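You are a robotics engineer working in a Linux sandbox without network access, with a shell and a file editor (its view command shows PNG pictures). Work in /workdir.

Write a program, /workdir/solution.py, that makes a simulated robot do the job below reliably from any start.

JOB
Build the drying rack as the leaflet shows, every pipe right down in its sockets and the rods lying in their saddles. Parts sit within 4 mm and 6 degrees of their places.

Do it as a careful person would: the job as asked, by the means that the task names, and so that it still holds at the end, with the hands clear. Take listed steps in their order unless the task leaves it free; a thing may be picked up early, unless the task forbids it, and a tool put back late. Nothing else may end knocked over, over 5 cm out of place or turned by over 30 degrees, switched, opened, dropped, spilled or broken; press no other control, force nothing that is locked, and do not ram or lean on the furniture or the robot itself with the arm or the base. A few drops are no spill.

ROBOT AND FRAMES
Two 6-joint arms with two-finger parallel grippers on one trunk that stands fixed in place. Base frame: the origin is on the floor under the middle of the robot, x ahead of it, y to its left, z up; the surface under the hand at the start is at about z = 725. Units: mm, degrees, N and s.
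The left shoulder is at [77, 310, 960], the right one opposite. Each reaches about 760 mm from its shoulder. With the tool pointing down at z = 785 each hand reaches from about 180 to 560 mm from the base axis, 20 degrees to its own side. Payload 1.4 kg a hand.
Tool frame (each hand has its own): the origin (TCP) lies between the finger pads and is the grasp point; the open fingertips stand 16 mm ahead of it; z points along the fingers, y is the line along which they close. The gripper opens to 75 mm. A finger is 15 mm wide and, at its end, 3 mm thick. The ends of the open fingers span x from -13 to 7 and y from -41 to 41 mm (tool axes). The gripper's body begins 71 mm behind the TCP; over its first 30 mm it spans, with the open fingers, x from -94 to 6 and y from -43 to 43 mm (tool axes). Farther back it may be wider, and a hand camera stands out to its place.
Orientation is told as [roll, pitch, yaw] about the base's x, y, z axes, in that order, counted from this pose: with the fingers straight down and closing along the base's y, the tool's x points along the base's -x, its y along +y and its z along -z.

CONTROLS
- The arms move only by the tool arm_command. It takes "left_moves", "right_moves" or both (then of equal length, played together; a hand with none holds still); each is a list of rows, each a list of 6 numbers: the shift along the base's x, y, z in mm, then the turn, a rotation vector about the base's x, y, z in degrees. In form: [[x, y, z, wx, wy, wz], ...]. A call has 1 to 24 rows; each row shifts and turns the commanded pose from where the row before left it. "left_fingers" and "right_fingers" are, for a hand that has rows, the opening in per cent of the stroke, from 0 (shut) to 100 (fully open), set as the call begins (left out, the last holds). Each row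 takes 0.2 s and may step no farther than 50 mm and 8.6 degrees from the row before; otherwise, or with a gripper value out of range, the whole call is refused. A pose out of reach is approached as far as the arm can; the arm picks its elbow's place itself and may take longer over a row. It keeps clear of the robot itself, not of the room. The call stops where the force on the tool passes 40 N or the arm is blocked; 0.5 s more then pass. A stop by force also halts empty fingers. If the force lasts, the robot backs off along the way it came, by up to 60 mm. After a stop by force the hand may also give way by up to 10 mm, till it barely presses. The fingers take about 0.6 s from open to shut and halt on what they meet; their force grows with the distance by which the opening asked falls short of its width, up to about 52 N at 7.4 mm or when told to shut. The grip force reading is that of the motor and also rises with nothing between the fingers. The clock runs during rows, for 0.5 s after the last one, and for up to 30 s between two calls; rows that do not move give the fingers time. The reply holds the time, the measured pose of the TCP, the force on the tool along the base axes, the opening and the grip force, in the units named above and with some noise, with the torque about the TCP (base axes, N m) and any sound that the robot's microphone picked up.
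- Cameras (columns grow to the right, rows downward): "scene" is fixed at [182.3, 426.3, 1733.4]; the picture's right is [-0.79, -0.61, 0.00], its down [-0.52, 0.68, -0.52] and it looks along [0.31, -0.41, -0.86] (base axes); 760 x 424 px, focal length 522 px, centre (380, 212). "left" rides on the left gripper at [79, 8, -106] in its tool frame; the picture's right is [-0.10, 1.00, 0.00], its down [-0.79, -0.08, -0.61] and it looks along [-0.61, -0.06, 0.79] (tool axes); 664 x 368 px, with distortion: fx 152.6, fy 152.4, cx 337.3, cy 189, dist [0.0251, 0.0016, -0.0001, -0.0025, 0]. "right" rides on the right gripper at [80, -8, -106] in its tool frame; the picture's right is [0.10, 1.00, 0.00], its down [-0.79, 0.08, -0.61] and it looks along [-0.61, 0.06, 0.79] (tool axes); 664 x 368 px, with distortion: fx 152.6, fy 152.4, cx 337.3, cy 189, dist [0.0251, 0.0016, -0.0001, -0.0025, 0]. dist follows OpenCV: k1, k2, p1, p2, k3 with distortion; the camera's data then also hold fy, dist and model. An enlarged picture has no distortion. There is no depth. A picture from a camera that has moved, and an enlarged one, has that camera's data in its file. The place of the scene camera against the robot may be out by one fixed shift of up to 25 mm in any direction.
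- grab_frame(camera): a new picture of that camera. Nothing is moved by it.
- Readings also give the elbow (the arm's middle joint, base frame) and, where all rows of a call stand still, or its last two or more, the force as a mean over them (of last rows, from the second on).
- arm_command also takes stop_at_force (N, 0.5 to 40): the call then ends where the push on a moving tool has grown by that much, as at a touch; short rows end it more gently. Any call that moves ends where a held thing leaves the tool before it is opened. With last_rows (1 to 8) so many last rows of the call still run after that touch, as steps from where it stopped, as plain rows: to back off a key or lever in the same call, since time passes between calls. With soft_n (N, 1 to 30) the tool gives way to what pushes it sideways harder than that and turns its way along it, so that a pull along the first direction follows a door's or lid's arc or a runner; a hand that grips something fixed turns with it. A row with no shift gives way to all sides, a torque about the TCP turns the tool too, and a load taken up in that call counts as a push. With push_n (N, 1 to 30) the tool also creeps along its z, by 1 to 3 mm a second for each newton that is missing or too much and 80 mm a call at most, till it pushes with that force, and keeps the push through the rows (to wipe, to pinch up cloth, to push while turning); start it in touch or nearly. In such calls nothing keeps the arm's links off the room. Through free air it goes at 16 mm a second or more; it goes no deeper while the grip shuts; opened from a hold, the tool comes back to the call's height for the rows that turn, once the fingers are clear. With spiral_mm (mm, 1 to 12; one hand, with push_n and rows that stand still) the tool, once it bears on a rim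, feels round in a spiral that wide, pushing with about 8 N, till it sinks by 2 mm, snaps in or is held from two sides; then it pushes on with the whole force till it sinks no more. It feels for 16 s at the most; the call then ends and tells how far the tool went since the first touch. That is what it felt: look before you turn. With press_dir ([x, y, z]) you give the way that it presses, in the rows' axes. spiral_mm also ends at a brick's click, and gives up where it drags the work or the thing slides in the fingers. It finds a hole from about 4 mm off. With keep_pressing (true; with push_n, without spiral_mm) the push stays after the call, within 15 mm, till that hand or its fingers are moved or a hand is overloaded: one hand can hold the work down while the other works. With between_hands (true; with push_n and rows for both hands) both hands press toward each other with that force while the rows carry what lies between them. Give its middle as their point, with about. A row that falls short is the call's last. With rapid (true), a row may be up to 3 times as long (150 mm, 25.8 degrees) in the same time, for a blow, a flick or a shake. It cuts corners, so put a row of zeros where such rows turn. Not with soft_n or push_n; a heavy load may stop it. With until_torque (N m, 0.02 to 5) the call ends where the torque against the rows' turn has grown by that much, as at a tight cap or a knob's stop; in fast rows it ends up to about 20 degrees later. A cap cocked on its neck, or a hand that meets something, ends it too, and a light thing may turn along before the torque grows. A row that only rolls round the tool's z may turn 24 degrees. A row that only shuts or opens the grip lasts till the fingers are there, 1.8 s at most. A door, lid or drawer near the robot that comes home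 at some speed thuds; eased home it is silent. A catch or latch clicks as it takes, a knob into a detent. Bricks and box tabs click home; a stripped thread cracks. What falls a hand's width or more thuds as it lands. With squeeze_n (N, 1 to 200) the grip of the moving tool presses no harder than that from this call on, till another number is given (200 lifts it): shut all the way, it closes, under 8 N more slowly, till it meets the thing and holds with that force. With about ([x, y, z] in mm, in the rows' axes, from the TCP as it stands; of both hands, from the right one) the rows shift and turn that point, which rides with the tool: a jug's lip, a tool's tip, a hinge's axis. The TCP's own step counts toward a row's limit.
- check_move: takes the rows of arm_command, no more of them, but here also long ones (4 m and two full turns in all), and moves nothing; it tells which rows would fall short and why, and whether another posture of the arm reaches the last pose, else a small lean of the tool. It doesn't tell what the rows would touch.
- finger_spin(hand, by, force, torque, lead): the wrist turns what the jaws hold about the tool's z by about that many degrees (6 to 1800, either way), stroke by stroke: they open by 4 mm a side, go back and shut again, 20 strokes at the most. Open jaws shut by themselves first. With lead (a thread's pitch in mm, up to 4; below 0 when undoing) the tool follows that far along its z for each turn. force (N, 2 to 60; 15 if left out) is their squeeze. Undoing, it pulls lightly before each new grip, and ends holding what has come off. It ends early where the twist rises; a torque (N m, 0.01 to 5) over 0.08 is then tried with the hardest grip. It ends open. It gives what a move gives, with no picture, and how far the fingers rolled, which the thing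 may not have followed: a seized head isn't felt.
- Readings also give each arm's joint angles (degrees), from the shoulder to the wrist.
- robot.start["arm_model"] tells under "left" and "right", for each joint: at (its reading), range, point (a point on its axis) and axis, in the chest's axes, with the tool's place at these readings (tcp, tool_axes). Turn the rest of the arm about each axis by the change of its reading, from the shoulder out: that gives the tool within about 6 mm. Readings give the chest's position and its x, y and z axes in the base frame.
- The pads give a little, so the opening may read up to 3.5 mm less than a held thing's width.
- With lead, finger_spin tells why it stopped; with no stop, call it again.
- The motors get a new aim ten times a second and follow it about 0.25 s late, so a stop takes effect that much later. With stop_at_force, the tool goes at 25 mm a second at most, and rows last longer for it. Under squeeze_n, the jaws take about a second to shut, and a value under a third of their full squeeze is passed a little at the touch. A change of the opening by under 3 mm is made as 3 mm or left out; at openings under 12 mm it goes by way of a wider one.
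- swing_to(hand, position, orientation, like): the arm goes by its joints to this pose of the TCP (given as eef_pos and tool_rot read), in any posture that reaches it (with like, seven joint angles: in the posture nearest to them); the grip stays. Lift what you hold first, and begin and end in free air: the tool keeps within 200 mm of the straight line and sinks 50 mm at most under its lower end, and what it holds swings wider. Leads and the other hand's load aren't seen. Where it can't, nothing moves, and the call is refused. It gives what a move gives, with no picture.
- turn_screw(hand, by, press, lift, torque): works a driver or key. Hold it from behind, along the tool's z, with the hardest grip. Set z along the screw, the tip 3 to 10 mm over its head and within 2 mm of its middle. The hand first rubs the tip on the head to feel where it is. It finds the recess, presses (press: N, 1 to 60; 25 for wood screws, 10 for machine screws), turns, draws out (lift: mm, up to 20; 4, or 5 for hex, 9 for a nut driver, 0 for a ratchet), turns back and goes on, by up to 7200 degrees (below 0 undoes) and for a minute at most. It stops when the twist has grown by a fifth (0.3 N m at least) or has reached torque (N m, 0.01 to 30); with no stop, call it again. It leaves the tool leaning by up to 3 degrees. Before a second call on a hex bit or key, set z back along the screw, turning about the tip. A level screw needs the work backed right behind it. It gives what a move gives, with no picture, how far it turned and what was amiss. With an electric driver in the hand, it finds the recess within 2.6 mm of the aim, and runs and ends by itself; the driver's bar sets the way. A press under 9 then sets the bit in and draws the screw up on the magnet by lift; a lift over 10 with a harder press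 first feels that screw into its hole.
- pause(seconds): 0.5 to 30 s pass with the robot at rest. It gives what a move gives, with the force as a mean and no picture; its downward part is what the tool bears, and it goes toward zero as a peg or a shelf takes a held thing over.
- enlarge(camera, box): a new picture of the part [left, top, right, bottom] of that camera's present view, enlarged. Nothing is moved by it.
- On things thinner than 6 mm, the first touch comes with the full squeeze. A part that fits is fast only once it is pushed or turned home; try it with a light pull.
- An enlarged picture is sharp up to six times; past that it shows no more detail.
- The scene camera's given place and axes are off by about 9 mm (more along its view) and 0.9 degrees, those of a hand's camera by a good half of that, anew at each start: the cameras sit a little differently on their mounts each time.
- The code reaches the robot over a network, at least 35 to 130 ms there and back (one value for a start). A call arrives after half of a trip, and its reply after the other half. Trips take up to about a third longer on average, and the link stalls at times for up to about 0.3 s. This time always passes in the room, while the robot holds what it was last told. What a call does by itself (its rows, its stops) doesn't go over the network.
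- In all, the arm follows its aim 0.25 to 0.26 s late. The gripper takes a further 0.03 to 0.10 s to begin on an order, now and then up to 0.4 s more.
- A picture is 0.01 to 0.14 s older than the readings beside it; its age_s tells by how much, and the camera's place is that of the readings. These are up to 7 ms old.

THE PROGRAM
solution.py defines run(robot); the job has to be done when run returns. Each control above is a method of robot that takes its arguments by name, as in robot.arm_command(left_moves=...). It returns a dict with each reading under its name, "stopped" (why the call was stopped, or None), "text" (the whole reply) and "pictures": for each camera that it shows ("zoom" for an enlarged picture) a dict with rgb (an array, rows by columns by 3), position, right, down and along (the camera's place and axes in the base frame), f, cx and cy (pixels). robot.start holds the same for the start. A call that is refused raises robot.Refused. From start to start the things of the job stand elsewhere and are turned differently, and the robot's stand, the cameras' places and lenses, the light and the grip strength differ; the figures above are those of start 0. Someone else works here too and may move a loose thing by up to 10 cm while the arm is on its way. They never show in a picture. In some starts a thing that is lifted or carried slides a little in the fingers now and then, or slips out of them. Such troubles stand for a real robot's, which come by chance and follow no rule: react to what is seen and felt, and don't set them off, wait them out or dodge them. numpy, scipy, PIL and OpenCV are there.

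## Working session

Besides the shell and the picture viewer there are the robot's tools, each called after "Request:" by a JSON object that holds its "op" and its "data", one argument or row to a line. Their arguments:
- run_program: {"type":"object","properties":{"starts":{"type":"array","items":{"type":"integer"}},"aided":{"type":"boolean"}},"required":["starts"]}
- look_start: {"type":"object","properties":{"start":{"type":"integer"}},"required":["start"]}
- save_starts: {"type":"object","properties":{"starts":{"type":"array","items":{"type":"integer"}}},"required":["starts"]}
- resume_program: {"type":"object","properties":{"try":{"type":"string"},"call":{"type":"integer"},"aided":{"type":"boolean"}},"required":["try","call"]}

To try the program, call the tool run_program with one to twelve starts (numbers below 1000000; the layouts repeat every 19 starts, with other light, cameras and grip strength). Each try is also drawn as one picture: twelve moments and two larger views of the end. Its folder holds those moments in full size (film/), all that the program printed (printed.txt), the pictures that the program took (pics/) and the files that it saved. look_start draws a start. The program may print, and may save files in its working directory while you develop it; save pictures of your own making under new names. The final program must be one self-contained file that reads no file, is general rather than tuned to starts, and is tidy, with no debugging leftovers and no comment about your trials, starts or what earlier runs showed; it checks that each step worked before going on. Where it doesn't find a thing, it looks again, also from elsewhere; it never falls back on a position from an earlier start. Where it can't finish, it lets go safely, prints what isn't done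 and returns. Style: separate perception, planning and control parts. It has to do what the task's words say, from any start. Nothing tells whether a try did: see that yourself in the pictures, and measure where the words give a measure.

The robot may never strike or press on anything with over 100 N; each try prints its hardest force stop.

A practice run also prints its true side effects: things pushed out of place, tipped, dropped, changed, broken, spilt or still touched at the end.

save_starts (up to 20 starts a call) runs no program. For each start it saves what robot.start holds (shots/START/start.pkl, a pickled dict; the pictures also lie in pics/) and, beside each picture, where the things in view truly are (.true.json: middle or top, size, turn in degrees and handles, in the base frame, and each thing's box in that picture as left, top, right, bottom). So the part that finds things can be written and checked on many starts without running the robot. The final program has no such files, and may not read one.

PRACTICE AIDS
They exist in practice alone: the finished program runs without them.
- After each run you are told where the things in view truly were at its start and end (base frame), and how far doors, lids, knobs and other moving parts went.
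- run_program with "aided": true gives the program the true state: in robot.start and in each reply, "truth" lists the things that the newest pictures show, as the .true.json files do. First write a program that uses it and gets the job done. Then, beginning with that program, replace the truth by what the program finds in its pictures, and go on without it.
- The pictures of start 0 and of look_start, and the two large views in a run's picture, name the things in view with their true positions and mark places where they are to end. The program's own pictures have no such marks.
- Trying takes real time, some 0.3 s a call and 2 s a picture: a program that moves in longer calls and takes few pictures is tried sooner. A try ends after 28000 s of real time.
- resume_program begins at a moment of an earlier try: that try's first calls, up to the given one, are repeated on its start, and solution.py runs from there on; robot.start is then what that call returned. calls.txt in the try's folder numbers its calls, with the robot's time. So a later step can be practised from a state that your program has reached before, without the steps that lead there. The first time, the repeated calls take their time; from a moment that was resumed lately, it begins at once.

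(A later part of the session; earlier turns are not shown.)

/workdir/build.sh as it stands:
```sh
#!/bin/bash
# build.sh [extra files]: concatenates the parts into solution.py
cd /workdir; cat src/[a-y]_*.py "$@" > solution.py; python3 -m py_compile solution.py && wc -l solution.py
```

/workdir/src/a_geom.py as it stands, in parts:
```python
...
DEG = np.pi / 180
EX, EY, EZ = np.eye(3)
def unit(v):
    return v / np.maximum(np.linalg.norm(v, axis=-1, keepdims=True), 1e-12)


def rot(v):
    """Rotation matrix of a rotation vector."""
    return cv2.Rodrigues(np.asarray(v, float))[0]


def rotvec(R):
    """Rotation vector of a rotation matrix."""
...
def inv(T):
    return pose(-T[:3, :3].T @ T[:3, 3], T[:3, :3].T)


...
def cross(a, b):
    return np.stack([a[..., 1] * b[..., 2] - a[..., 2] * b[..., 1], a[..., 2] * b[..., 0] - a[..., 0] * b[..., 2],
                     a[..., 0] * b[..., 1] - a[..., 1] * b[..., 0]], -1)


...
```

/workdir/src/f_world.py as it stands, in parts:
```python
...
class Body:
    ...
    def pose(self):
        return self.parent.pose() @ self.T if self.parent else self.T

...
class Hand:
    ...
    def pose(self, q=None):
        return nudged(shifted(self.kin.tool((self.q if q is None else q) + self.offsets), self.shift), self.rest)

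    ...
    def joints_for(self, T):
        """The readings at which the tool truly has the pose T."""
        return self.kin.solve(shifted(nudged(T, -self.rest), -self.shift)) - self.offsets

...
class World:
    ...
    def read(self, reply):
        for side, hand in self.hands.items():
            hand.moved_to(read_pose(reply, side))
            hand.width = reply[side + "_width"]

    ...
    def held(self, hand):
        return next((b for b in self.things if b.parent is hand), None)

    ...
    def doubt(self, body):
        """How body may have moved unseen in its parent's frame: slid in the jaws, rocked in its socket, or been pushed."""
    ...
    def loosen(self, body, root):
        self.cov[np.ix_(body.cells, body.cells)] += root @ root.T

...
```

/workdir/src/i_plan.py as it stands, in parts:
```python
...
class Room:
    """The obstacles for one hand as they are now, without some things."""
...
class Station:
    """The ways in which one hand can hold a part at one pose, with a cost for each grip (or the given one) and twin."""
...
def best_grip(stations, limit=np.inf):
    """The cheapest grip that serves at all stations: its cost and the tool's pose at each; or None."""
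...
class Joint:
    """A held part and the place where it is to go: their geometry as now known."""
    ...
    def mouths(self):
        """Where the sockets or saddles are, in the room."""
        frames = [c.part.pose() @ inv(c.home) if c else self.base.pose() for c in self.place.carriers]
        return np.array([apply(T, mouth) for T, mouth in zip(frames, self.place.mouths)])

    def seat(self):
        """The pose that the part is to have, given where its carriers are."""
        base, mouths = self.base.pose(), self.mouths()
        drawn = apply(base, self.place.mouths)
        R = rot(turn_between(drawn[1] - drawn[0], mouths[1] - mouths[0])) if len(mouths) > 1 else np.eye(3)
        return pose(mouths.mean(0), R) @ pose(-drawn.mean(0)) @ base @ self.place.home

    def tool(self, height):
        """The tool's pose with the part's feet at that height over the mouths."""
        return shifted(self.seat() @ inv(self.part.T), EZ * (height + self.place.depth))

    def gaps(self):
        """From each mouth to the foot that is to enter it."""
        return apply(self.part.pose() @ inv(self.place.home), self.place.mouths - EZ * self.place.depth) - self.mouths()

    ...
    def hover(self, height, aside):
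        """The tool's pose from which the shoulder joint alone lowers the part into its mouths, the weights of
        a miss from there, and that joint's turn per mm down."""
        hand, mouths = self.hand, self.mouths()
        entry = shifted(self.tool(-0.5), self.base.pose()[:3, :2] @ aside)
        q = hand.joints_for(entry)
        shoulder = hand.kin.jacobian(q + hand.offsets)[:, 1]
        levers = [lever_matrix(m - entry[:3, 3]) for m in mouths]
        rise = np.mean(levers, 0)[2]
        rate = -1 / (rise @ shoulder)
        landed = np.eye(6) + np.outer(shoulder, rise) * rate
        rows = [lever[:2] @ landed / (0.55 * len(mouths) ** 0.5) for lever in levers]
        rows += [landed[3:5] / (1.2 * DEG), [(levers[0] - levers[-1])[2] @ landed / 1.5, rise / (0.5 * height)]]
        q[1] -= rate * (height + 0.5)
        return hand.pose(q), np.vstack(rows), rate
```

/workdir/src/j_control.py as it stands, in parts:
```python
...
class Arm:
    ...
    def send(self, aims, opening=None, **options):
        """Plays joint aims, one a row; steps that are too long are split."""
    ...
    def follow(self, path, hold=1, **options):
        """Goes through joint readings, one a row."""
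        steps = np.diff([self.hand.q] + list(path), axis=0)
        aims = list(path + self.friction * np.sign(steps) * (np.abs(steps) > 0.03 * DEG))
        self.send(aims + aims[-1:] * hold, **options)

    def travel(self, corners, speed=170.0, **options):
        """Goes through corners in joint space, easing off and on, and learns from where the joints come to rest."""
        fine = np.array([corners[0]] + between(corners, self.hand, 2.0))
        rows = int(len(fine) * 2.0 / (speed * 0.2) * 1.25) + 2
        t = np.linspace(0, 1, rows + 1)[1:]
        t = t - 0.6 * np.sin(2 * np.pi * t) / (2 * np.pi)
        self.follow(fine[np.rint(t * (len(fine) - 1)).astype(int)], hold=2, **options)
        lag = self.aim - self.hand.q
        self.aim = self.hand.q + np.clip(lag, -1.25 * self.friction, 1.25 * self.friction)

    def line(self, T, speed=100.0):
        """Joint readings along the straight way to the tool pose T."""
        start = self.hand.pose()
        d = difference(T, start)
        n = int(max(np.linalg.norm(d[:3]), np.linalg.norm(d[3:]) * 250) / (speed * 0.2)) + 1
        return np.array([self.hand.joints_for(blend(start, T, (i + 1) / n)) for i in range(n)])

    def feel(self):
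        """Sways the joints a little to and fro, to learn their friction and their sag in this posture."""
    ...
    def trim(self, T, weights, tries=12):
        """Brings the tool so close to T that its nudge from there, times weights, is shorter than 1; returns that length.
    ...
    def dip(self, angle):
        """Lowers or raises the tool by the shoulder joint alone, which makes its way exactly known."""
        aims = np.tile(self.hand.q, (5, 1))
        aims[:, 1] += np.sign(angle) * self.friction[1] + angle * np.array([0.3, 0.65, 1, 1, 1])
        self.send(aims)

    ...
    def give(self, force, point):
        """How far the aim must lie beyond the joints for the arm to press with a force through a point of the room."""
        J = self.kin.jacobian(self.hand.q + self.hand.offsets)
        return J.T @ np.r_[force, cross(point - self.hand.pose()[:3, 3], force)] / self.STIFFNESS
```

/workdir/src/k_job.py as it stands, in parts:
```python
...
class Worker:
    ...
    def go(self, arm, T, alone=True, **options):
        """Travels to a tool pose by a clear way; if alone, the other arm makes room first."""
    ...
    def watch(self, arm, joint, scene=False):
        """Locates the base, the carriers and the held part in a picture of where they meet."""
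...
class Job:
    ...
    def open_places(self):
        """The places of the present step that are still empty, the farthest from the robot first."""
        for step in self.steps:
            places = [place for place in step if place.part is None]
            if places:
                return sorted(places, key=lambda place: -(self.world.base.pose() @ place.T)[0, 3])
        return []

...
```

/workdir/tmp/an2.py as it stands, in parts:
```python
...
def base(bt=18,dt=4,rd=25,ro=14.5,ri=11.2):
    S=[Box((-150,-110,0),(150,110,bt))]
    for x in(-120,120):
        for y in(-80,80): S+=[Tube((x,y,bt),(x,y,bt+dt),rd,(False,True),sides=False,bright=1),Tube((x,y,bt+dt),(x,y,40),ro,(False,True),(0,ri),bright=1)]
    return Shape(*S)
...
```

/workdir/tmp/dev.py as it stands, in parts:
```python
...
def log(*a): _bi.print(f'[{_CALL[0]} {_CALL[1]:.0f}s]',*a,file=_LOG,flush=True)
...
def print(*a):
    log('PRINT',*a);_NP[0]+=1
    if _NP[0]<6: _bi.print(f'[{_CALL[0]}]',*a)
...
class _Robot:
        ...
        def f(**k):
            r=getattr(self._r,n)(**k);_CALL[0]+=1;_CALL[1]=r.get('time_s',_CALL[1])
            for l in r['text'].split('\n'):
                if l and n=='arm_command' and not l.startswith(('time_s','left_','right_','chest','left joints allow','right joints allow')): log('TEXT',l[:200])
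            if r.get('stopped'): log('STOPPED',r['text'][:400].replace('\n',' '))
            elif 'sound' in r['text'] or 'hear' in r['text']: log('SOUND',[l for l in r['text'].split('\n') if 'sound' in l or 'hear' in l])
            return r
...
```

Request:
{"op": "run_program", "data": {
  "starts": [1,2,3,9,14]
}}

```text
start 1: the program ran to its end; ended at 222 s after 112 calls; force stops 0; side effects: none; picture: runs/018_start1/film.png
truly, at the start (base frame, mm): drying rack base middle [507.0, 4.0, 745.0], turned -89.0 degrees; long pipe middle [449.0, 260.0, 794.0], turned -95.0 degrees; long pipe middle [445.0, 204.0, 794.0], turned -95.0 degrees; long pipe middle [509.0, 255.0, 794.0], turned -95.0 degrees; long pipe middle [504.0, 200.0, 794.0], turned -95.0 degrees; tee rail middle [337.0, 331.0, 750.0], turned -94.0 degrees; drying rod middle [381.0, -207.0, 748.0], turned 0.0 degrees; tee rail middle [329.0, 476.0, 750.0], turned -107.0 degrees; drying rod middle [381.0, -247.0, 748.0], turned 0.0 degrees; short pipe middle [330.0, 270.0, 779.0], turned -95.0 degrees; short pipe middle [325.0, 214.0, 779.0], turned -95.0 degrees; short pipe middle [389.0, 265.0, 779.0], turned -95.0 degrees; short pipe middle [385.0, 209.0, 779.0], turned -95.0 degrees; elbow rail middle [496.0, -502.0, 750.0], turned -85.0 degrees; drying rod middle [381.0, -287.0, 748.0], turned 0.0 degrees; elbow rail middle [465.0, -406.0, 750.0], turned -105.0 degrees
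truly, at the end (base frame, mm): drying rack base middle [507.0, 4.0, 745.0], turned -89.0 degrees; long pipe middle [449.0, 260.0, 794.0], turned -95.0 degrees; long pipe middle [445.0, 204.0, 794.0], turned -95.0 degrees; long pipe middle [509.0, 255.0, 794.0], turned -95.0 degrees; long pipe middle [504.0, 200.0, 794.0], turned -95.0 degrees; tee rail middle [337.0, 331.0, 750.0], turned -94.0 degrees; drying rod middle [381.0, -207.0, 748.0], turned 0.0 degrees; tee rail middle [329.0, 476.0, 750.0], turned -107.0 degrees; drying rod middle [381.0, -247.0, 748.0], turned 0.0 degrees; short pipe middle [330.0, 270.0, 779.0], turned -95.0 degrees; short pipe middle [325.0, 214.0, 779.0], turned -95.0 degrees; short pipe middle [389.0, 265.0, 779.0], turned -95.0 degrees; short pipe middle [385.0, 209.0, 779.0], turned -95.0 degrees; elbow rail middle [496.0, -502.0, 750.0], turned -85.0 degrees; drying rod middle [381.0, -287.0, 748.0], turned 0.0 degrees; elbow rail middle [465.0, -406.0, 750.0], turned -105.0 degrees

start 2: the program ran to its end; ended at 210 s after 106 calls; force stops 0; side effects: none; picture: runs/018_start2/film.png
truly, at the start (base frame, mm): drying rack base middle [471.0, 25.0, 745.0], turned -3.0 degrees; long pipe middle [521.0, 297.0, 794.0], turned -73.0 degrees; long pipe middle [537.0, 243.0, 794.0], turned -73.0 degrees; long pipe middle [578.0, 315.0, 794.0], turned -73.0 degrees; long pipe middle [595.0, 261.0, 794.0], turned -73.0 degrees; tee rail middle [440.0, 412.0, 750.0], turned -86.0 degrees; drying rod middle [474.0, -141.0, 748.0], turned 3.0 degrees; tee rail middle [434.0, 533.0, 750.0], turned -123.0 degrees; drying rod middle [476.0, -181.0, 748.0], turned 3.0 degrees; short pipe middle [406.0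, 261.0, 779.0], turned -73.0 degrees; short pipe middle [423.0, 208.0, 779.0], turned -73.0 degrees; short pipe middle [464.0, 279.0, 779.0], turned -73.0 degrees; short pipe middle [480.0, 225.0, 779.0], turned -73.0 degrees; elbow rail middle [438.0, -325.0, 750.0], turned -93.0 degrees; drying rod middle [478.0, -221.0, 748.0], turned 3.0 degrees; elbow rail middle [528.0, -407.0, 750.0], turned -95.0 degrees
truly, at the end (base frame, mm): drying rack base middle [471.0, 25.0, 745.0], turned -3.0 degrees; long pipe middle [521.0, 297.0, 794.0], turned -73.0 degrees; long pipe middle [537.0, 243.0, 794.0], turned -73.0 degrees; long pipe middle [578.0, 315.0, 794.0], turned -73.0 degrees; long pipe middle [595.0, 261.0, 794.0], turned -73.0 degrees; tee rail middle [440.0, 412.0, 750.0], turned -86.0 degrees; drying rod middle [474.0, -141.0, 748.0], turned 3.0 degrees; tee rail middle [434.0, 533.0, 750.0], turned -123.0 degrees; drying rod middle [476.0, -181.0, 748.0], turned 3.0 degrees; short pipe middle [406.0, 261.0, 779.0], turned -73.0 degrees; short pipe middle [423.0, 208.0, 779.0], turned -73.0 degrees; short pipe middle [464.0, 279.0, 779.0], turned -73.0 degrees; short pipe middle [480.0, 225.0, 779.0], turned -73.0 degrees; elbow rail middle [438.0, -325.0, 750.0], turned -93.0 degrees; drying rod middle [478.0, -221.0, 748.0], turned 3.0 degrees; elbow rail middle [528.0, -407.0, 750.0], turned -95.0 degrees

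start 3: the program ran to its end; ended at 209 s after 101 calls; force stops 0; side effects: none; picture: runs/018_start3/film.png
truly, at the start (base frame, mm): drying rack base middle [391.0, -11.0, 745.0], turned -89.0 degrees; long pipe middle [417.0, 242.0, 794.0], turned -93.0 degrees; long pipe middle [414.0, 186.0, 794.0], turned -93.0 degrees; long pipe middle [477.0, 239.0, 794.0], turned -93.0 degrees; long pipe middle [474.0, 183.0, 794.0], turned -93.0 degrees; tee rail middle [418.0, 325.0, 750.0], turned -96.0 degrees; drying rod middle [415.0, -200.0, 748.0], turned 0.0 degrees; tee rail middle [471.0, 435.0, 750.0], turned -89.0 degrees; drying rod middle [415.0, -240.0, 748.0], turned 0.0 degrees; short pipe middle [297.0, 249.0, 779.0], turned -93.0 degrees; short pipe middle [294.0, 193.0, 779.0], turned -93.0 degrees; short pipe middle [357.0, 246.0, 779.0], turned -93.0 degrees; short pipe middle [354.0, 190.0, 779.0], turned -93.0 degrees; elbow rail middle [398.0, -391.0, 750.0], turned -89.0 degrees; drying rod middle [415.0, -280.0, 748.0], turned 0.0 degrees; elbow rail middle [380.0, -488.0, 750.0], turned -64.0 degrees
truly, at the end (base frame, mm): drying rack base middle [391.0, -11.0, 745.0], turned -89.0 degrees; long pipe middle [417.0, 242.0, 794.0], turned -93.0 degrees; long pipe middle [414.0, 186.0, 794.0], turned -93.0 degrees; long pipe middle [477.0, 239.0, 794.0], turned -93.0 degrees; long pipe middle [474.0, 183.0, 794.0], turned -93.0 degrees; tee rail middle [418.0, 325.0, 750.0], turned -96.0 degrees; drying rod middle [415.0, -200.0, 748.0], turned 0.0 degrees; tee rail middle [471.0, 435.0, 750.0], turned -89.0 degrees; drying rod middle [415.0, -240.0, 748.0], turned 0.0 degrees; short pipe middle [297.0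, 249.0, 779.0], turned -93.0 degrees; short pipe middle [294.0, 193.0, 779.0], turned -93.0 degrees; short pipe middle [357.0, 246.0, 779.0], turned -93.0 degrees; short pipe middle [354.0, 190.0, 779.0], turned -93.0 degrees; elbow rail middle [398.0, -391.0, 750.0], turned -89.0 degrees; drying rod middle [415.0, -280.0, 748.0], turned 0.0 degrees; elbow rail middle [380.0, -488.0, 750.0], turned -64.0 degrees

start 9: the program ran to its end; ended at 201 s after 98 calls; force stops 0; side effects: none; picture: runs/018_start9/film.png
truly, at the start (base frame, mm): drying rack base middle [483.0, 98.0, 745.0], turned -80.0 degrees; long pipe middle [480.0, 388.0, 794.0], turned -88.0 degrees; long pipe middle [482.0, 332.0, 794.0], turned -88.0 degrees; long pipe middle [540.0, 390.0, 794.0], turned -88.0 degrees; long pipe middle [542.0, 334.0, 794.0], turned -88.0 degrees; tee rail middle [258.0, 374.0, 750.0], turned 9.0 degrees; drying rod middle [480.0, -102.0, 748.0], turned 0.0 degrees; tee rail middle [472.0, 465.0, 750.0], turned 83.0 degrees; drying rod middle [480.0, -142.0, 748.0], turned 0.0 degrees; short pipe middle [360.0, 383.0, 779.0], turned -88.0 degrees; short pipe middle [362.0, 327.0, 779.0], turned -88.0 degrees; short pipe middle [420.0, 386.0, 779.0], turned -88.0 degrees; short pipe middle [422.0, 330.0, 779.0], turned -88.0 degrees; elbow rail middle [471.0, -312.0, 750.0], turned 63.0 degrees; drying rod middle [480.0, -182.0, 748.0], turned 0.0 degrees; elbow rail middle [485.0, -433.0, 750.0], turned -75.0 degrees
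truly, at the end (base frame, mm): drying rack base middle [483.0, 98.0, 745.0], turned -80.0 degrees; long pipe middle [480.0, 388.0, 794.0], turned -88.0 degrees; long pipe middle [482.0, 332.0, 794.0], turned -88.0 degrees; long pipe middle [540.0, 390.0, 794.0], turned -88.0 degrees; long pipe middle [542.0, 334.0, 794.0], turned -88.0 degrees; tee rail middle [258.0, 374.0, 750.0], turned 9.0 degrees; drying rod middle [480.0, -102.0, 748.0], turned 0.0 degrees; tee rail middle [472.0, 465.0, 750.0], turned 83.0 degrees; drying rod middle [480.0, -142.0, 748.0], turned 0.0 degrees; short pipe middle [360.0, 383.0, 779.0], turned -88.0 degrees; short pipe middle [362.0, 327.0, 779.0], turned -88.0 degrees; short pipe middle [420.0, 386.0, 779.0], turned -88.0 degrees; short pipe middle [422.0, 330.0, 779.0], turned -88.0 degrees; elbow rail middle [471.0, -312.0, 750.0], turned 63.0 degrees; drying rod middle [480.0, -182.0, 748.0], turned 0.0 degrees; elbow rail middle [485.0, -433.0, 750.0], turned -75.0 degrees

start 14: the program ran to its end; ended at 232 s after 111 calls; force stops 0; side effects: none; picture: runs/018_start14/film.png
truly, at the start (base frame, mm): drying rack base middle [374.0, 30.0, 745.0], turned -16.0 degrees; long pipe middle [390.0, 318.0, 794.0], turned -74.0 degrees; long pipe middle [406.0, 264.0, 794.0], turned -74.0 degrees; long pipe middle [448.0, 335.0, 794.0], turned -74.0 degrees; long pipe middle [463.0, 281.0, 794.0], turned -74.0 degrees; tee rail middle [316.0, 541.0, 750.0], turned -76.0 degrees; drying rod middle [359.0, -154.0, 748.0], turned -1.0 degrees; tee rail middle [274.0, 447.0, 750.0], turned 81.0 degrees; drying rod middle [359.0, -194.0, 748.0], turned -1.0 degrees; short pipe middle [275.0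, 284.0, 779.0], turned -74.0 degrees; short pipe middle [291.0, 230.0, 779.0], turned -74.0 degrees; short pipe middle [332.0, 301.0, 779.0], turned -74.0 degrees; short pipe middle [348.0, 247.0, 779.0], turned -74.0 degrees; elbow rail middle [332.0, -351.0, 750.0], turned -90.0 degrees; drying rod middle [358.0, -234.0, 748.0], turned -1.0 degrees; elbow rail middle [424.0, -447.0, 750.0], turned 55.0 degrees
truly, at the end (base frame, mm): drying rack base middle [374.0, 30.0, 745.0], turned -16.0 degrees; long pipe middle [390.0, 318.0, 794.0], turned -74.0 degrees; long pipe middle [406.0, 264.0, 794.0], turned -74.0 degrees; long pipe middle [448.0, 335.0, 794.0], turned -74.0 degrees; long pipe middle [463.0, 281.0, 794.0], turned -74.0 degrees; tee rail middle [316.0, 541.0, 750.0], turned -76.0 degrees; drying rod middle [359.0, -154.0, 748.0], turned -1.0 degrees; tee rail middle [274.0, 447.0, 750.0], turned 81.0 degrees; drying rod middle [359.0, -194.0, 748.0], turned -1.0 degrees; short pipe middle [275.0, 284.0, 779.0], turned -74.0 degrees; short pipe middle [291.0, 230.0, 779.0], turned -74.0 degrees; short pipe middle [332.0, 301.0, 779.0], turned -74.0 degrees; short pipe middle [348.0, 247.0, 779.0], turned -74.0 degrees; elbow rail middle [332.0, -351.0, 750.0], turned -90.0 degrees; drying rod middle [358.0, -234.0, 748.0], turned -1.0 degrees; elbow rail middle [424.0, -447.0, 750.0], turned 55.0 degrees
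```

```bash
cd /workdir/runs; cat > ../tmp/an14.py <<'E'
import pickle,numpy as np,glob,sys
np.set_printoptions(precision=2,suppress=True,linewidth=200)
D=np.pi/180;O=[];PP=[]
for d in sorted(glob.glob('/workdir/runs/'+sys.argv[1]+'*')):
    o,P=pickle.load(open(d+'/trim.pkl','rb'));O+=o;PP+=P
    for s in ('left','right'):
        r=[x for x in o if x['side']==s]
        print(d[-8:],s[0],'fr',np.mean([x['fr'] for x in r],0)/D,'mid',np.mean([x['mid'] for x in r],0)/D,'|',' '.join('%s%.1f>%.1f(%d)%.1f'%('R' if x['rail'] else '',*x['m'][:2],x['c'],x['m'][2]) for x in r))
print('e1 rms',np.sqrt(np.mean([x['e1']**2 for x in O],0))/D,'e0',np.sqrt(np.mean([x['e0']**2 for x in O],0))/D)
print('dip side',np.sqrt(np.mean([(x['dip']-np.eye(6)[1]*x['want'])**2 for x in O],0))/D,'mean',np.mean([(x['dip']-np.eye(6)[1]*x['want']) for x in O],0)/D)
S=np.array([p['step'] for p in PP])/D;G=np.array([p['got'] for p in PP])/D
for j in range(6):
    m=S[:,j]!=0;e=(G[m,j]-S[m,j])*np.sign(S[m,j]);print(j+1,'n',m.sum(),'size %.2f bias %.2f sd %.2f'%(np.abs(S[m,j]).mean(),e.mean(),e.std()),'idle sd %.2f max %.2f'%(G[~m,j].std(),np.abs(G[~m,j]).max()))
E
python3 ../tmp/an14.py 018
```

```text
8_start1 l fr [0.35 1.09 1.01 0.91 0.72 0.63] mid [ 0.07 -0.15  0.02 -0.04  0.03  0.07] | 1.0>1.0(0)0.5 R1.9>0.6(1)0.8 2.5>0.6(2)0.4 R2.6>0.8(2)0.8 2.0>0.6(3)0.5 R3.2>1.6(12)1.6 2.5>0.9(2)1.3
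8_start1 r fr [0.35 1.02 1.04 0.97 0.56 0.55] mid [ 0.08 -0.1   0.05 -0.02  0.1   0.05] | 1.6>0.7(4)1.7 R1.8>0.9(4)0.9 2.5>1.0(1)1.0 R0.8>0.8(0)0.6 1.0>0.7(1)0.9 R2.4>0.8(2)1.1 1.7>0.6(1)1.0
_start14 l fr [0.32 1.16 0.98 0.81 0.65 0.59] mid [ 0.05 -0.13  0.12 -0.16  0.01 -0.01] | 2.6>0.5(2)0.5 R2.6>0.9(1)0.7 3.8>0.7(2)1.2 R1.1>0.8(2)1.2 0.7>0.7(0)1.9 R1.5>0.8(3)1.2 2.0>0.8(2)2.2
_start14 r fr [0.46 0.97 0.99 0.73 0.72 0.66] mid [ 0.13 -0.35  0.3  -0.26  0.17  0.11] | 3.4>0.8(5)0.5 R2.3>0.6(4)1.0 4.7>0.7(1)1.2 R3.7>0.9(2)1.2 1.4>0.9(1)0.5 R1.5>0.9(1)0.8 5.3>0.9(7)1.2
8_start2 l fr [0.36 1.11 0.86 0.8  0.59 0.5 ] mid [-0.03 -0.16  0.17 -0.16  0.01  0.03] | 1.0>1.0(0)1.3 R1.1>0.8(2)0.9 1.8>1.0(1)2.0 R1.5>0.6(7)0.6 0.5>0.5(0)0.4 R0.8>0.8(0)1.5 1.1>0.7(1)0.6
8_start2 r fr [0.31 1.21 0.88 0.66 0.81 0.49] mid [ 0.02 -0.17 -0.01 -0.16 -0.03  0.01] | 2.1>0.7(4)1.7 R1.5>0.8(1)1.8 0.9>0.9(0)0.9 R1.4>0.5(1)0.6 1.8>0.5(1)0.7 R2.6>0.8(7)0.7 1.7>0.9(4)1.1
8_start3 l fr [0.45 1.14 1.05 0.93 0.82 0.62] mid [ 0.02 -0.28  0.28 -0.38  0.01 -0.05] | 1.1>0.5(1)1.8 R2.1>0.4(4)0.5 2.0>0.6(1)1.6 R0.6>0.6(0)0.8 1.8>0.4(5)0.5 R4.0>0.7(5)0.8 0.6>0.6(0)2.0
8_start3 r fr [0.42 1.15 0.89 0.74 0.71 0.66] mid [ 0.02 -0.1   0.11 -0.12 -0.01  0.03] | 1.8>0.9(1)0.8 R0.5>0.5(0)0.9 2.6>0.8(4)1.2 R1.2>0.7(1)1.2 1.8>0.8(1)0.7 R1.0>0.9(2)1.8 0.3>0.3(0)1.9
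8_start9 l fr [0.38 1.11 0.99 0.9  0.68 0.71] mid [-0.01 -0.14  0.16 -0.25 -0.08  0.  ] | 0.6>0.6(0)1.9 R2.5>0.4(4)1.3 1.6>0.7(2)1.5 R3.2>0.7(2)0.8 2.0>0.3(1)0.4 R2.4>0.8(2)1.9 0.7>0.7(0)0.8
8_start9 r fr [0.39 1.18 0.92 0.8  0.76 0.7 ] mid [ 0.05 -0.19  0.3  -0.19  0.05 -0.  ] | 1.0>0.6(3)1.1 R0.5>0.5(0)0.8 2.0>0.9(1)1.7 R1.9>0.9(2)0.9 2.1>0.3(3)0.2 R1.1>0.7(2)1.7 0.5>0.5(0)0.4
e1 rms [0.14 0.21 0.28 0.26 0.2  0.17] e0 [0.21 0.35 0.52 0.56 0.37 0.25]
dip side [0.08 0.22 0.15 0.13 0.07 0.06] mean [ 0.01 -0.01  0.1  -0.08  0.01  0.01]
1 n 0 size nan bias nan sd nan idle sd 0.07 max 0.28
2 n 45 size 0.23 bias 0.15 sd 0.21 idle sd 0.05 max 0.13
3 n 0 size nan bias nan sd nan idle sd 0.13 max 0.78
4 n 115 size 0.16 bias -0.03 sd 0.16 idle sd 0.11 max 0.31
5 n 116 size 0.17 bias 0.03 sd 0.14 idle sd 0.08 max 0.22
6 n 88 size 0.25 bias 0.00 sd 0.13 idle sd 0.06 max 0.18/workdir/runs/../tmp/an14.py:13: RuntimeWarning: Mean of empty slice.
  m=S[:,j]!=0;e=(G[m,j]-S[m,j])*np.sign(S[m,j]);print(j+1,'n',m.sum(),'size %.2f bias %.2f sd %.2f'%(np.abs(S[m,j]).mean(),e.mean(),e.std()),'idle sd %.2f max %.2f'%(G[~m,j].std(),np.abs(G[~m,j]).max()))
numpy/_core/_methods.py:144: RuntimeWarning: invalid value encountered in scalar divide
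  ret = ret.dtype.type(ret / rcount)
numpy/_core/_methods.py:222: RuntimeWarning: Degrees of freedom <= 0 for slice
  ret = _var(a, axis=axis, dtype=dtype, out=out, ddof=ddof,
numpy/_core/_methods.py:180: RuntimeWarning: invalid value encountered in divide
  arrmean = um.true_divide(arrmean, div, out=arrmean,
numpy/_core/_methods.py:214: RuntimeWarning: invalid value encountered in scalar divide
  ret = ret.dtype.type(ret / rcount)
```

```bash
cd /workdir; python3 - <<'E'
import re
s=open('src/j_control.py').read()
s=s.replace("""        self.aim = self.hand.q + np.clip(lag, -1.25 * self.friction, 1.25 * self.friction)
""","""        self.aim = self.hand.q + np.where(np.abs(lag) < 1.7 * self.friction, lag, 1.2 * np.sign(lag) * self.friction)
""")
open('src/j_control.py','w').write(s)
s=open('src/i_plan.py').read()
s=s.replace("landed / 1.5, rise / (0.5 * height)]]","landed / 2.5, rise / (0.5 * height)]]")
open('src/i_plan.py','w').write(s)
E
cat > tmp/exp10.py <<'E'
RESUME='015_start2/s70.pkl'
def experiment(job):
    W=job.worker;w=W.world
    for a in W.arms.values(): a.friction,a.kick=Arm.FRICTION,np.tile(Arm.KICK,(2,1))
    arm=next(a for a in W.arms.values() if w.held(a.hand));h=arm.hand
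    place=job.open_places()[0];part=w.held(h);joint=Joint(w,part,place)
    found=best_grip([Station(Room(w,arm.side),part.kind,w.base.pose()@place.T,inv(part.T))])
    place.home=inv(w.base.pose())@found[1][0]@part.T
    W.go(arm,joint.tool(25));arm.feel();W.watch(arm,joint,True)
    fwd=unit((h.pose()[:3,3]-arm.kin.points[0])*(1,1,0));side=cross(EZ,fwd);B=np.array([fwd,side,EZ])
    def st():
        g=joint.gaps().mean(0);t=rotvec((part.pose()@inv(joint.seat()))[:3,:3])/DEG
        return '%s t%s F%s'%(B@g,(B@t)[:2],(B@arm.reply[arm.side+'_force']))
    def press(F,extra=None):
        g=arm.give(-EZ*F,joint.mouths().mean(0));a=h.q+g;a[1]+=arm.friction[1]*np.sign(rate);q=h.q.copy();m=joint.mouths().mean(0);T=h.pose()
        rows=[(arm.aim+a)/2,a]
        if extra=='dither': rows+=[a+(-1)**k*1.5*arm.friction*(0.6,0.7,-0.7,1.3,1.3,1.3) for k in range(10)]
        if extra=='rock':
            for k in range(16):
                v=rot(EZ*k*np.pi/4)@fwd*min(k+1,4,16-k)/4*3.5*DEG
                d=h.joints_for(pose(m,rot(v))@pose(-m)@T)-q
                rows.append(a+d)
        arm.send(rows+[a])
    trials=[(0,0,0,0),(0,0,0,2.5),(0,0,0,-2.5),(0,0,0,4.5),(0,0,0,-4.5),(0,0,3,0),(0,0,-3,0),(2,0,0,0),(-2,0,0,0),(0,2,0,0),(0,-2,0,0),(3.2,0,0,0),(-3.2,0,0,0),(0,3.2,0,0),(0,-3.2,0,0),(4.5,0,0,0),(-4.5,0,0,0)]
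    for n,(dx,dy,tx,ty) in enumerate(trials):
        if n%3==0: w.loosen(part,w.doubt(part)*0.5);W.watch(arm,joint,True)
        T,Wt,rate=joint.hover(7,np.zeros(2));m=joint.mouths().mean(0)
        E=pose(m+fwd*dx+side*dy,rot((fwd*tx+side*ty)*DEG))@pose(-m);T=E@T
        arm.follow(arm.line(T,30),hold=2);left=arm.trim(T,Wt,8)
        log('TRIAL',dx,dy,tx,ty,'left %.1f'%left,st(),part.T[:3,3],(part.T[:3,2]/DEG)[[0]])
        arm.dip(rate*(joint.gaps()[:,2].mean()+7));log('  S dip   ',st())
        for F,extra in ((3,None),(6,None),(5,'dither'),(5,'rock')):
            if joint.gaps()[:,2].mean()<-5.5 or np.abs(joint.gaps()[:,:2]).max()>9: break
            press(F,extra);log('  S press',F,extra,st())
        if joint.gaps()[:,2].mean()<-5.5:
            arm.follow(arm.line(joint.tool(-14),25),hold=1);log('  S line14',st())
            arm.follow(arm.line(joint.tool(-21),25),hold=1);log('  S line21',st())
            press(6);log('  S home  ',st())
        arm.send([h.q]*2)
        arm.follow(arm.line(joint.tool(20),30),hold=2)
E
./build.sh tmp/dev.py tmp/exp10.py
```

```text
2076 solution.py
```

Request:
{"op": "resume_program", "data": {
  "try": "015_start2",
  "call": 70
}}

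```text
start 2: the program ran to its end; ended at 591 s after 233 calls; force stops 0; side effects: rack long post3 is still touched; picture: runs/019_start2/film.png
truly, at the start (base frame, mm): drying rack base middle [471.0, 25.0, 745.0], turned -3.0 degrees; long pipe middle [521.0, 297.0, 794.0], turned -73.0 degrees; long pipe middle [537.0, 243.0, 794.0], turned -73.0 degrees; long pipe middle [578.0, 315.0, 794.0], turned -73.0 degrees; long pipe middle [595.0, 261.0, 794.0], turned -73.0 degrees; tee rail middle [440.0, 412.0, 750.0], turned -86.0 degrees; drying rod middle [474.0, -141.0, 748.0], turned 3.0 degrees; tee rail middle [434.0, 533.0, 750.0], turned -123.0 degrees; drying rod middle [476.0, -181.0, 748.0], turned 3.0 degrees; short pipe middle [406.0, 261.0, 779.0], turned -73.0 degrees; short pipe middle [423.0, 208.0, 779.0], turned -73.0 degrees; short pipe middle [464.0, 279.0, 779.0], turned -73.0 degrees; short pipe middle [480.0, 225.0, 779.0], turned -73.0 degrees; elbow rail middle [438.0, -325.0, 750.0], turned -93.0 degrees; drying rod middle [478.0, -221.0, 748.0], turned 3.0 degrees; elbow rail middle [528.0, -407.0, 750.0], turned -95.0 degrees
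truly, at the end (base frame, mm): drying rack base middle [472.0, 25.0, 745.0], turned -3.0 degrees; long pipe middle [521.0, 297.0, 794.0], turned -73.0 degrees; long pipe middle [537.0, 243.0, 794.0], turned -73.0 degrees; long pipe middle [578.0, 315.0, 794.0], turned -73.0 degrees; long pipe middle [598.0, 98.0, 844.0], turned -101.0 degrees; tee rail middle [440.0, 412.0, 750.0], turned -86.0 degrees; drying rod middle [474.0, -141.0, 748.0], turned 3.0 degrees; tee rail middle [434.0, 533.0, 750.0], turned -123.0 degrees; drying rod middle [476.0, -181.0, 748.0], turned 3.0 degrees; short pipe middle [406.0, 261.0, 779.0], turned -73.0 degrees; short pipe middle [423.0, 208.0, 779.0], turned -73.0 degrees; short pipe middle [464.0, 279.0, 779.0], turned -73.0 degrees; short pipe middle [480.0, 225.0, 779.0], turned -73.0 degrees; elbow rail middle [438.0, -325.0, 750.0], turned -93.0 degrees; drying rod middle [478.0, -221.0, 748.0], turned 3.0 degrees; elbow rail middle [528.0, -407.0, 750.0], turned -95.0 degrees
```

```bash
cd /workdir/runs; grep -E "TRIAL|  S |Trace|Error" 019_start2/log.txt | sed 's/^\[[0-9]* [0-9]*s\] *//' | cut -c1-150
```

```text
TRIAL 0 0 0 0 left 0.9 [3.2 0.3 7.6] t[-0.2 -1.1] F[ 1.  -0.8 -0.2] [14.6  0.  32.8] [-28.6]
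S dip    [ 0.5  0.  -8. ] t[-0.2  0. ] F[-2.9  1.  -0.5]
S line14 [  0.8  -0.1 -13. ] t[-0.1 -0.1] F[-0.3 -0.   1.7]
S line21 [  1.   -0.1 -19.1] t[-0.1 -0.1] F[ 0.4 -0.4  1.4]
S home   [  0.3   0.1 -20.5] t[-0.1  0.1] F[-0.   0.1  9. ]
TRIAL 0 0 0 2.5 left 0.7 [3.1 0.3 8. ] t[-0.2  1.6] F[ 1.7 -0.3 -0.6] [14.6  0.  32.8] [-28.6]
S dip    [ 0.8  0.6 -3.3] t[-0.2  2.5] F[0.3 0.2 1. ]
S press 3 None [  0.6   0.9 -12.9] t[-0.2  2.9] F[ 2.  -1.1  0.4]
S line14 [  1.7  -1.6 -15.1] t[-0.1 -0.1] F[3.2 0.1 0.6]
S line21 [  1.9   1.5 -18. ] t[ 0.  -0.4] F[ 2.3 -0.1  3.9]
S home   [  0.4   0.2 -20.6] t[ 0. -0.] F[-2.1  1.1  7.6]
TRIAL 0 0 0 -2.5 left 0.7 [2.6 0.2 7.2] t[ 0.1 -3.6] F[1.  0.3 0.1] [14.6  0.  32.8] [-28.6]
S dip    [ 0.9  0.  -3.7] t[-0.  -2.9] F[-1.6 -0.   1. ]
S press 3 None [  0.6   0.1 -11.5] t[-0.1 -2.7] F[ 0.  -1.2  0.9]
S line14 [  0.5  -0.2 -14.1] t[-0.1 -0.3] F[-2.1  0.1 -0.7]
S line21 [  0.8  -0.1 -18.9] t[-0.  -0.5] F[-0.5  0.6  3.6]
S home   [ -0.3  -1.  -20.6] t[-0.1 -0.2] F[-0.8 -0.1  7.6]
TRIAL 0 0 0 4.5 left 0.6 [3.1 0.2 6.3] t[-0.3  3.6] F[0.1 0.3 0.1] [14.7  0.  32.6] [-28.5]
S dip    [ 0.6  0.5 -4.6] t[-0.4  4.3] F[-0.4  0.5  0.2]
S press 3 None [  0.4   0.3 -14. ] t[-0.3  4.7] F[2.5 0.3 7.7]
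S line14 [  1.   -0.4 -16.4] t[-0.1 -0.2] F[ 3.7  0.2 -0.2]
S line21 [  1.4  -0.9 -19.3] t[-0.1 -0.4] F[0.5 0.6 8.1]
S home   [  0.2  -1.2 -21.2] t[-0.2 -0.1] F[ 0.7  0.5 10.4]
TRIAL 0 0 0 -4.5 left 0.5 [1.8 0.  7.2] t[ 0.2 -5.5] F[ 0.7  0.5 -0.3] [14.7  0.  32.6] [-28.5]
S dip    [ 1.  -0.5 -5.1] t[ 0.  -4.7] F[-0.5 -0.5  0.9]
S press 3 None [  0.6  -0.6 -13.2] t[-0.1 -4.4] F[ 0.3 -0.8  0.3]
S line14 [  0.4  -0.4 -15.8] t[-0.2 -0.4] F[-2.1 -0.7 -0.9]
S line21 [  1.4  -0.5 -19. ] t[-0.1 -0.2] F[-3.6 -0.1  0.8]
S home   [  0.2  -0.6 -21.1] t[-0.2  0.1] F[-1.   0.1  6.2]
TRIAL 0 0 3 0 left 0.9 [ 1.8 -0.5  5.6] t[ 3.5 -0.8] F[-0.9 -0.3 -0.4] [14.7  0.  32.6] [-28.5]
S dip    [ 0.3 -0.8 -1.3] t[ 3.4 -0.3] F[-0.4 -0.1  0.4]
S press 3 None [ 0.2 -1.2 -8.3] t[ 3.2 -0.1] F[1.1 1.  1.2]
S line14 [  0.8   0.1 -14.1] t[ 0.1 -0.1] F[-0.1 -0.4  0.5]
S line21 [  0.6   0.3 -19.1] t[ 0.1 -0.2] F[-0.9  0.1  3.8]
S home   [ -0.2  -0.2 -21. ] t[0.1 0.1] F[0.7 0.1 7.9]
TRIAL 0 0 -3 0 left 0.9 [3.  0.1 7.3] t[-2.3 -0.8] F[-1.4  0.1 -1. ] [14.6  0.  32.7] [-28.6]
S dip    [-0.3 -1.  -4.6] t[-2.6  0.3] F[-0.5  0.   0.3]
S press 3 None [ -1.   -1.1 -12. ] t[-2.6  0.7] F[1.4 0.1 0.8]
S line14 [  0.6  -1.5 -14.6] t[-0.2 -0. ] F[ 2.2  0.1 -0.7]
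S line21 [  0.7   0.9 -20.5] t[-0.1 -0.1] F[-1.3  0.5  3.9]
S home   [ -0.5  -0.1 -22.3] t[-0.1  0.2] F[-0.7  0.7  7.4]
TRIAL 2 0 0 0 left 0.5 [ 4.9 -0.1  7.2] t[-0. -1.] F[-0.9  0.4 -1. ] [14.6  0.  32.7] [-28.6]
S dip    [ 1.4 -0.4 -2.3] t[-0.1 -0.1] F[-1.3 -0.4  2.7]
S press 3 None [-0.4 -1.1 -9.6] t[-0.2  0.5] F[ 1.5 -0.2  1.2]
S line14 [  0.8  -0.4 -13. ] t[-0.3  0. ] F[ 2.6  0.3 -0.4]
S line21 [ -0.2  -1.8 -19.9] t[-0.1  0.1] F[ 0.6 -1.1  0.4]
S home   [ -0.6  -0.7 -21.6] t[-0.2  0.2] F[-2.2  0.7  6.4]
TRIAL -2 0 0 0 left 1.0 [ 1.2 -0.4  7.8] t[ 0.1 -0.7] F[-0.6  1.  -0.5] [14.6  0.  32.7] [-28.6]
S dip    [ 0.2 -1.1 -2.1] t[-0.  -0.1] F[-1.4 -0.7  1.2]
S press 3 None [ -0.3  -1.4 -10.5] t[-0.1  0.4] F[ 2.  -0.4  0.2]
S line14 [  1.    1.2 -14.7] t[-0.1 -0.2] F[ 2.1 -0.9 -1.1]
S line21 [  1.2  -1.6 -19.7] t[-0.1 -0.1] F[-0.1  0.3  4.2]
S home   [ -0.2  -1.4 -21.6] t[-0.1  0.3] F[-4.5 -0.9  6.7]
TRIAL 0 2 0 0 left 0.3 [2.3 2.1 6.4] t[-0.  -0.6] F[ 3.6  0.5 -0.9] [14.7  0.  32.7] [-28.6]
S dip    [-0.7  1.3 -8.1] t[-0.   0.3] F[-3.  -0.8 -0.8]
S line14 [  0.2  -1.  -16.4] t[-0. -0.] F[ 1.6  0.4 -0.2]
S line21 [  0.1   1.5 -20.9] t[-0.1 -0.1] F[-1.5  0.2  4.9]
S home   [ -0.9   1.8 -22.7] t[-0.1  0.1] F[-1.4 -0.1  9.9]
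TRIAL 0 -2 0 0 left 0.4 [ 2.6 -2.1  6.8] t[-0.2 -0.9] F[-1.5  0.8 -0.7] [14.7  0.  32.7] [-28.6]
S dip    [ 0.1 -1.6 -5.7] t[-0.1  0.1] F[-0.8  0.8 -0.4]
S line14 [  0.6   0.7 -15.7] t[ 0.1 -0.1] F[ 0.4 -0.7  0. ]
S line21 [  0.6  -0.4 -20.4] t[ 0.1 -0.3] F[-2.   0.5  4. ]
S home   [ -0.6  -1.3 -21.9] t[0.1 0. ] F[-1.3 -0.2  6.2]
TRIAL 3.2 0 0 0 left 0.6 [ 5.8 -0.2  6.5] t[ 0.4 -0.9] F[-0.3  0.4 -1.4] [14.7  0.  32.7] [-28.6]
S dip    [ 3.4 -0.1 -0.4] t[ 0.3 -0.1] F[-2.8 -1.   2.5]
S press 3 None [ 3.4 -0.1 -0.8] t[ 0.4 -0.2] F[-0.9  0.6  4.5]
S press 6 None [ 2.7 -0.5 -1.6] t[0.4 0.1] F[-2.1  0.2  6. ]
S press 5 dither [ 2.9  0.1 -1.5] t[0.4 0.1] F[-2.8 -0.3  7.4]
S press 5 rock [ 2.9 -0.7 -1.7] t[ 0.2 -0.2] F[-3.8 -0.9  6. ]
TRIAL -3.2 0 0 0 left 0.9 [-0.3 -0.4  7.6] t[ 0.6 -0.6] F[-0.6 -0.6  0. ] [14.7  0.  32.6] [-28.6]
S dip    [-3.  -0.4 -1.2] t[0.5 0.2] F[-4.  -0.2  2.1]
S press 3 None [-2.6 -0.4 -1.7] t[0.6 0.3] F[-1.   0.3  5. ]
S press 6 None [-3.5 -0.5 -2.6] t[0.6 0.5] F[-0.3  0.8  7. ]
S press 5 dither [ -1.4  -0.7 -20.8] t[0.3 0.9] F[-0.3  0.1  1.1]
S line14 [  1.3   0.4 -13.8] t[-0.1  0. ] F[ 2.8  0.8 -0.6]
S line21 [  0.9  -1.9 -18.4] t[ 0.1 -0.3] F[ 1.8 -0.6 -0.6]
S home   [ -0.5  -1.4 -22.2] t[ 0.  -0.1] F[0.  0.8 9.7]
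TRIAL 0 3.2 0 0 left 1.6 [2.5 2.5 7. ] t[ 0.6 -0.1] F[-0.7 -0.1 -0.7] [14.7  0.  32.6] [-28.6]
S dip    [ 0.2  1.2 -0.7] t[0.6 0.7] F[-1.1  0.2  2.4]
S press 3 None [ 0.   1.4 -1.2] t[0.6 0.8] F[0.7 0.4 7. ]
S press 6 None [-0.4  1.5 -2.3] t[0.6 0.8] F[ 0.6  0.5 11.6]
S press 5 dither [-0.1  0.9 -2.3] t[0.7 0.6] F[-2.7  0.4  7.8]
S press 5 rock [ -1.3  -2.  -21. ] t[0.1 1. ] F[-1.8  0.1  1.8]
S line14 [  0.5   0.6 -18.3] t[-0.1 -0. ] F[ 3.2  0.2 -0.7]
S line21 [  0.5  -2.5 -20.7] t[-0.1 -0.3] F[-1.   0.2  3.7]
S home   [ -0.5  -3.1 -22.3] t[-0.1  0.1] F[-1.2  0.5  8.4]
TRIAL 0 -3.2 0 0 left 0.6 [ 2.6 -3.4  6.8] t[-0.  -1.3] F[-0.8  0.4 -0.1] [14.7  0.  32.6] [-28.6]
S dip    [ 0.2 -2.1 -3.7] t[ 0.1 -0.4] F[-1.1  0.4  0.5]
S press 3 None [ -0.4  -1.7 -10.5] t[ 0.2 -0. ] F[0.5 0.1 0.4]
S line14 [  0.8   0.  -13.5] t[ 0.  -0.2] F[ 0.3 -0.8  0.2]
S line21 [  0.9  -0.1 -20.2] t[-0.  0.] F[ 0.1 -0.7  2.1]
S home   [ -0.3  -1.3 -21.9] t[0.1 0.2] F[-0.1  0.9  7.1]
TRIAL 4.5 0 0 0 left 0.8 [ 7.3 -0.2  7.7] t[ 0.8 -1.1] F[ 1.7 -0.1 -0.6] [14.6  0.  32.4] [-28.6]
S dip    [ 5.3 -0.1 -0.7] t[ 0.8 -0.4] F[-1.7  0.6  3. ]
S press 3 None [ 4.8  0.8 -1.5] t[ 0.8 -0.3] F[-0.6  0.2  4.6]
S press 6 None [ 4.2  1.1 -2.6] t[ 0.7 -0.2] F[-0.7  0.5  5.7]
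S press 5 dither [ 4.8  0.5 -2.1] t[ 0.7 -0.1] F[-1.9  1.1  8.5]
S press 5 rock [ 9.2 -1.3 -2.4] t[ 0.3 -1.2] F[-2.7  0.7  4.8]
TRIAL -4.5 0 0 0 left 1.7 [-1.2 -0.5  6.9] t[ 0.2 -1. ] F[ 2.9  0.6 -0.6] [14.6  0.  32.4] [-28.6]
S dip    [-3.1 -0.6 -1. ] t[ 0.2 -0.4] F[-3.6  0.   1.7]
S press 3 None [-3.1 -0.8 -1.3] t[ 0.2 -0.4] F[0.6 1.4 5.3]
S press 6 None [-3.5 -0.3 -2. ] t[ 0.2 -0.2] F[ 1.5 -0.3  7.6]
S press 5 dither [-3.1 -0.5 -1.7] t[ 0.2 -0.2] F[ 1.3  0.6 10. ]
S press 5 rock [ -1.1  -2.3 -20.4] t[-0.1 -0.6] F[ 0.4 -0.4 -0.6]
S line14 [  0.5  -0.5 -11.9] t[-0.1 -0.3] F[-3.4 -0.7 -0.4]
S line21 [  0.8  -1.2 -18.3] t[-0.1 -0.4] F[ 0.7 -0.3  0.9]
S home   [ -0.9  -1.7 -21.8] t[-0.1 -0.2] F[-1.8  0.2  7.4]
```

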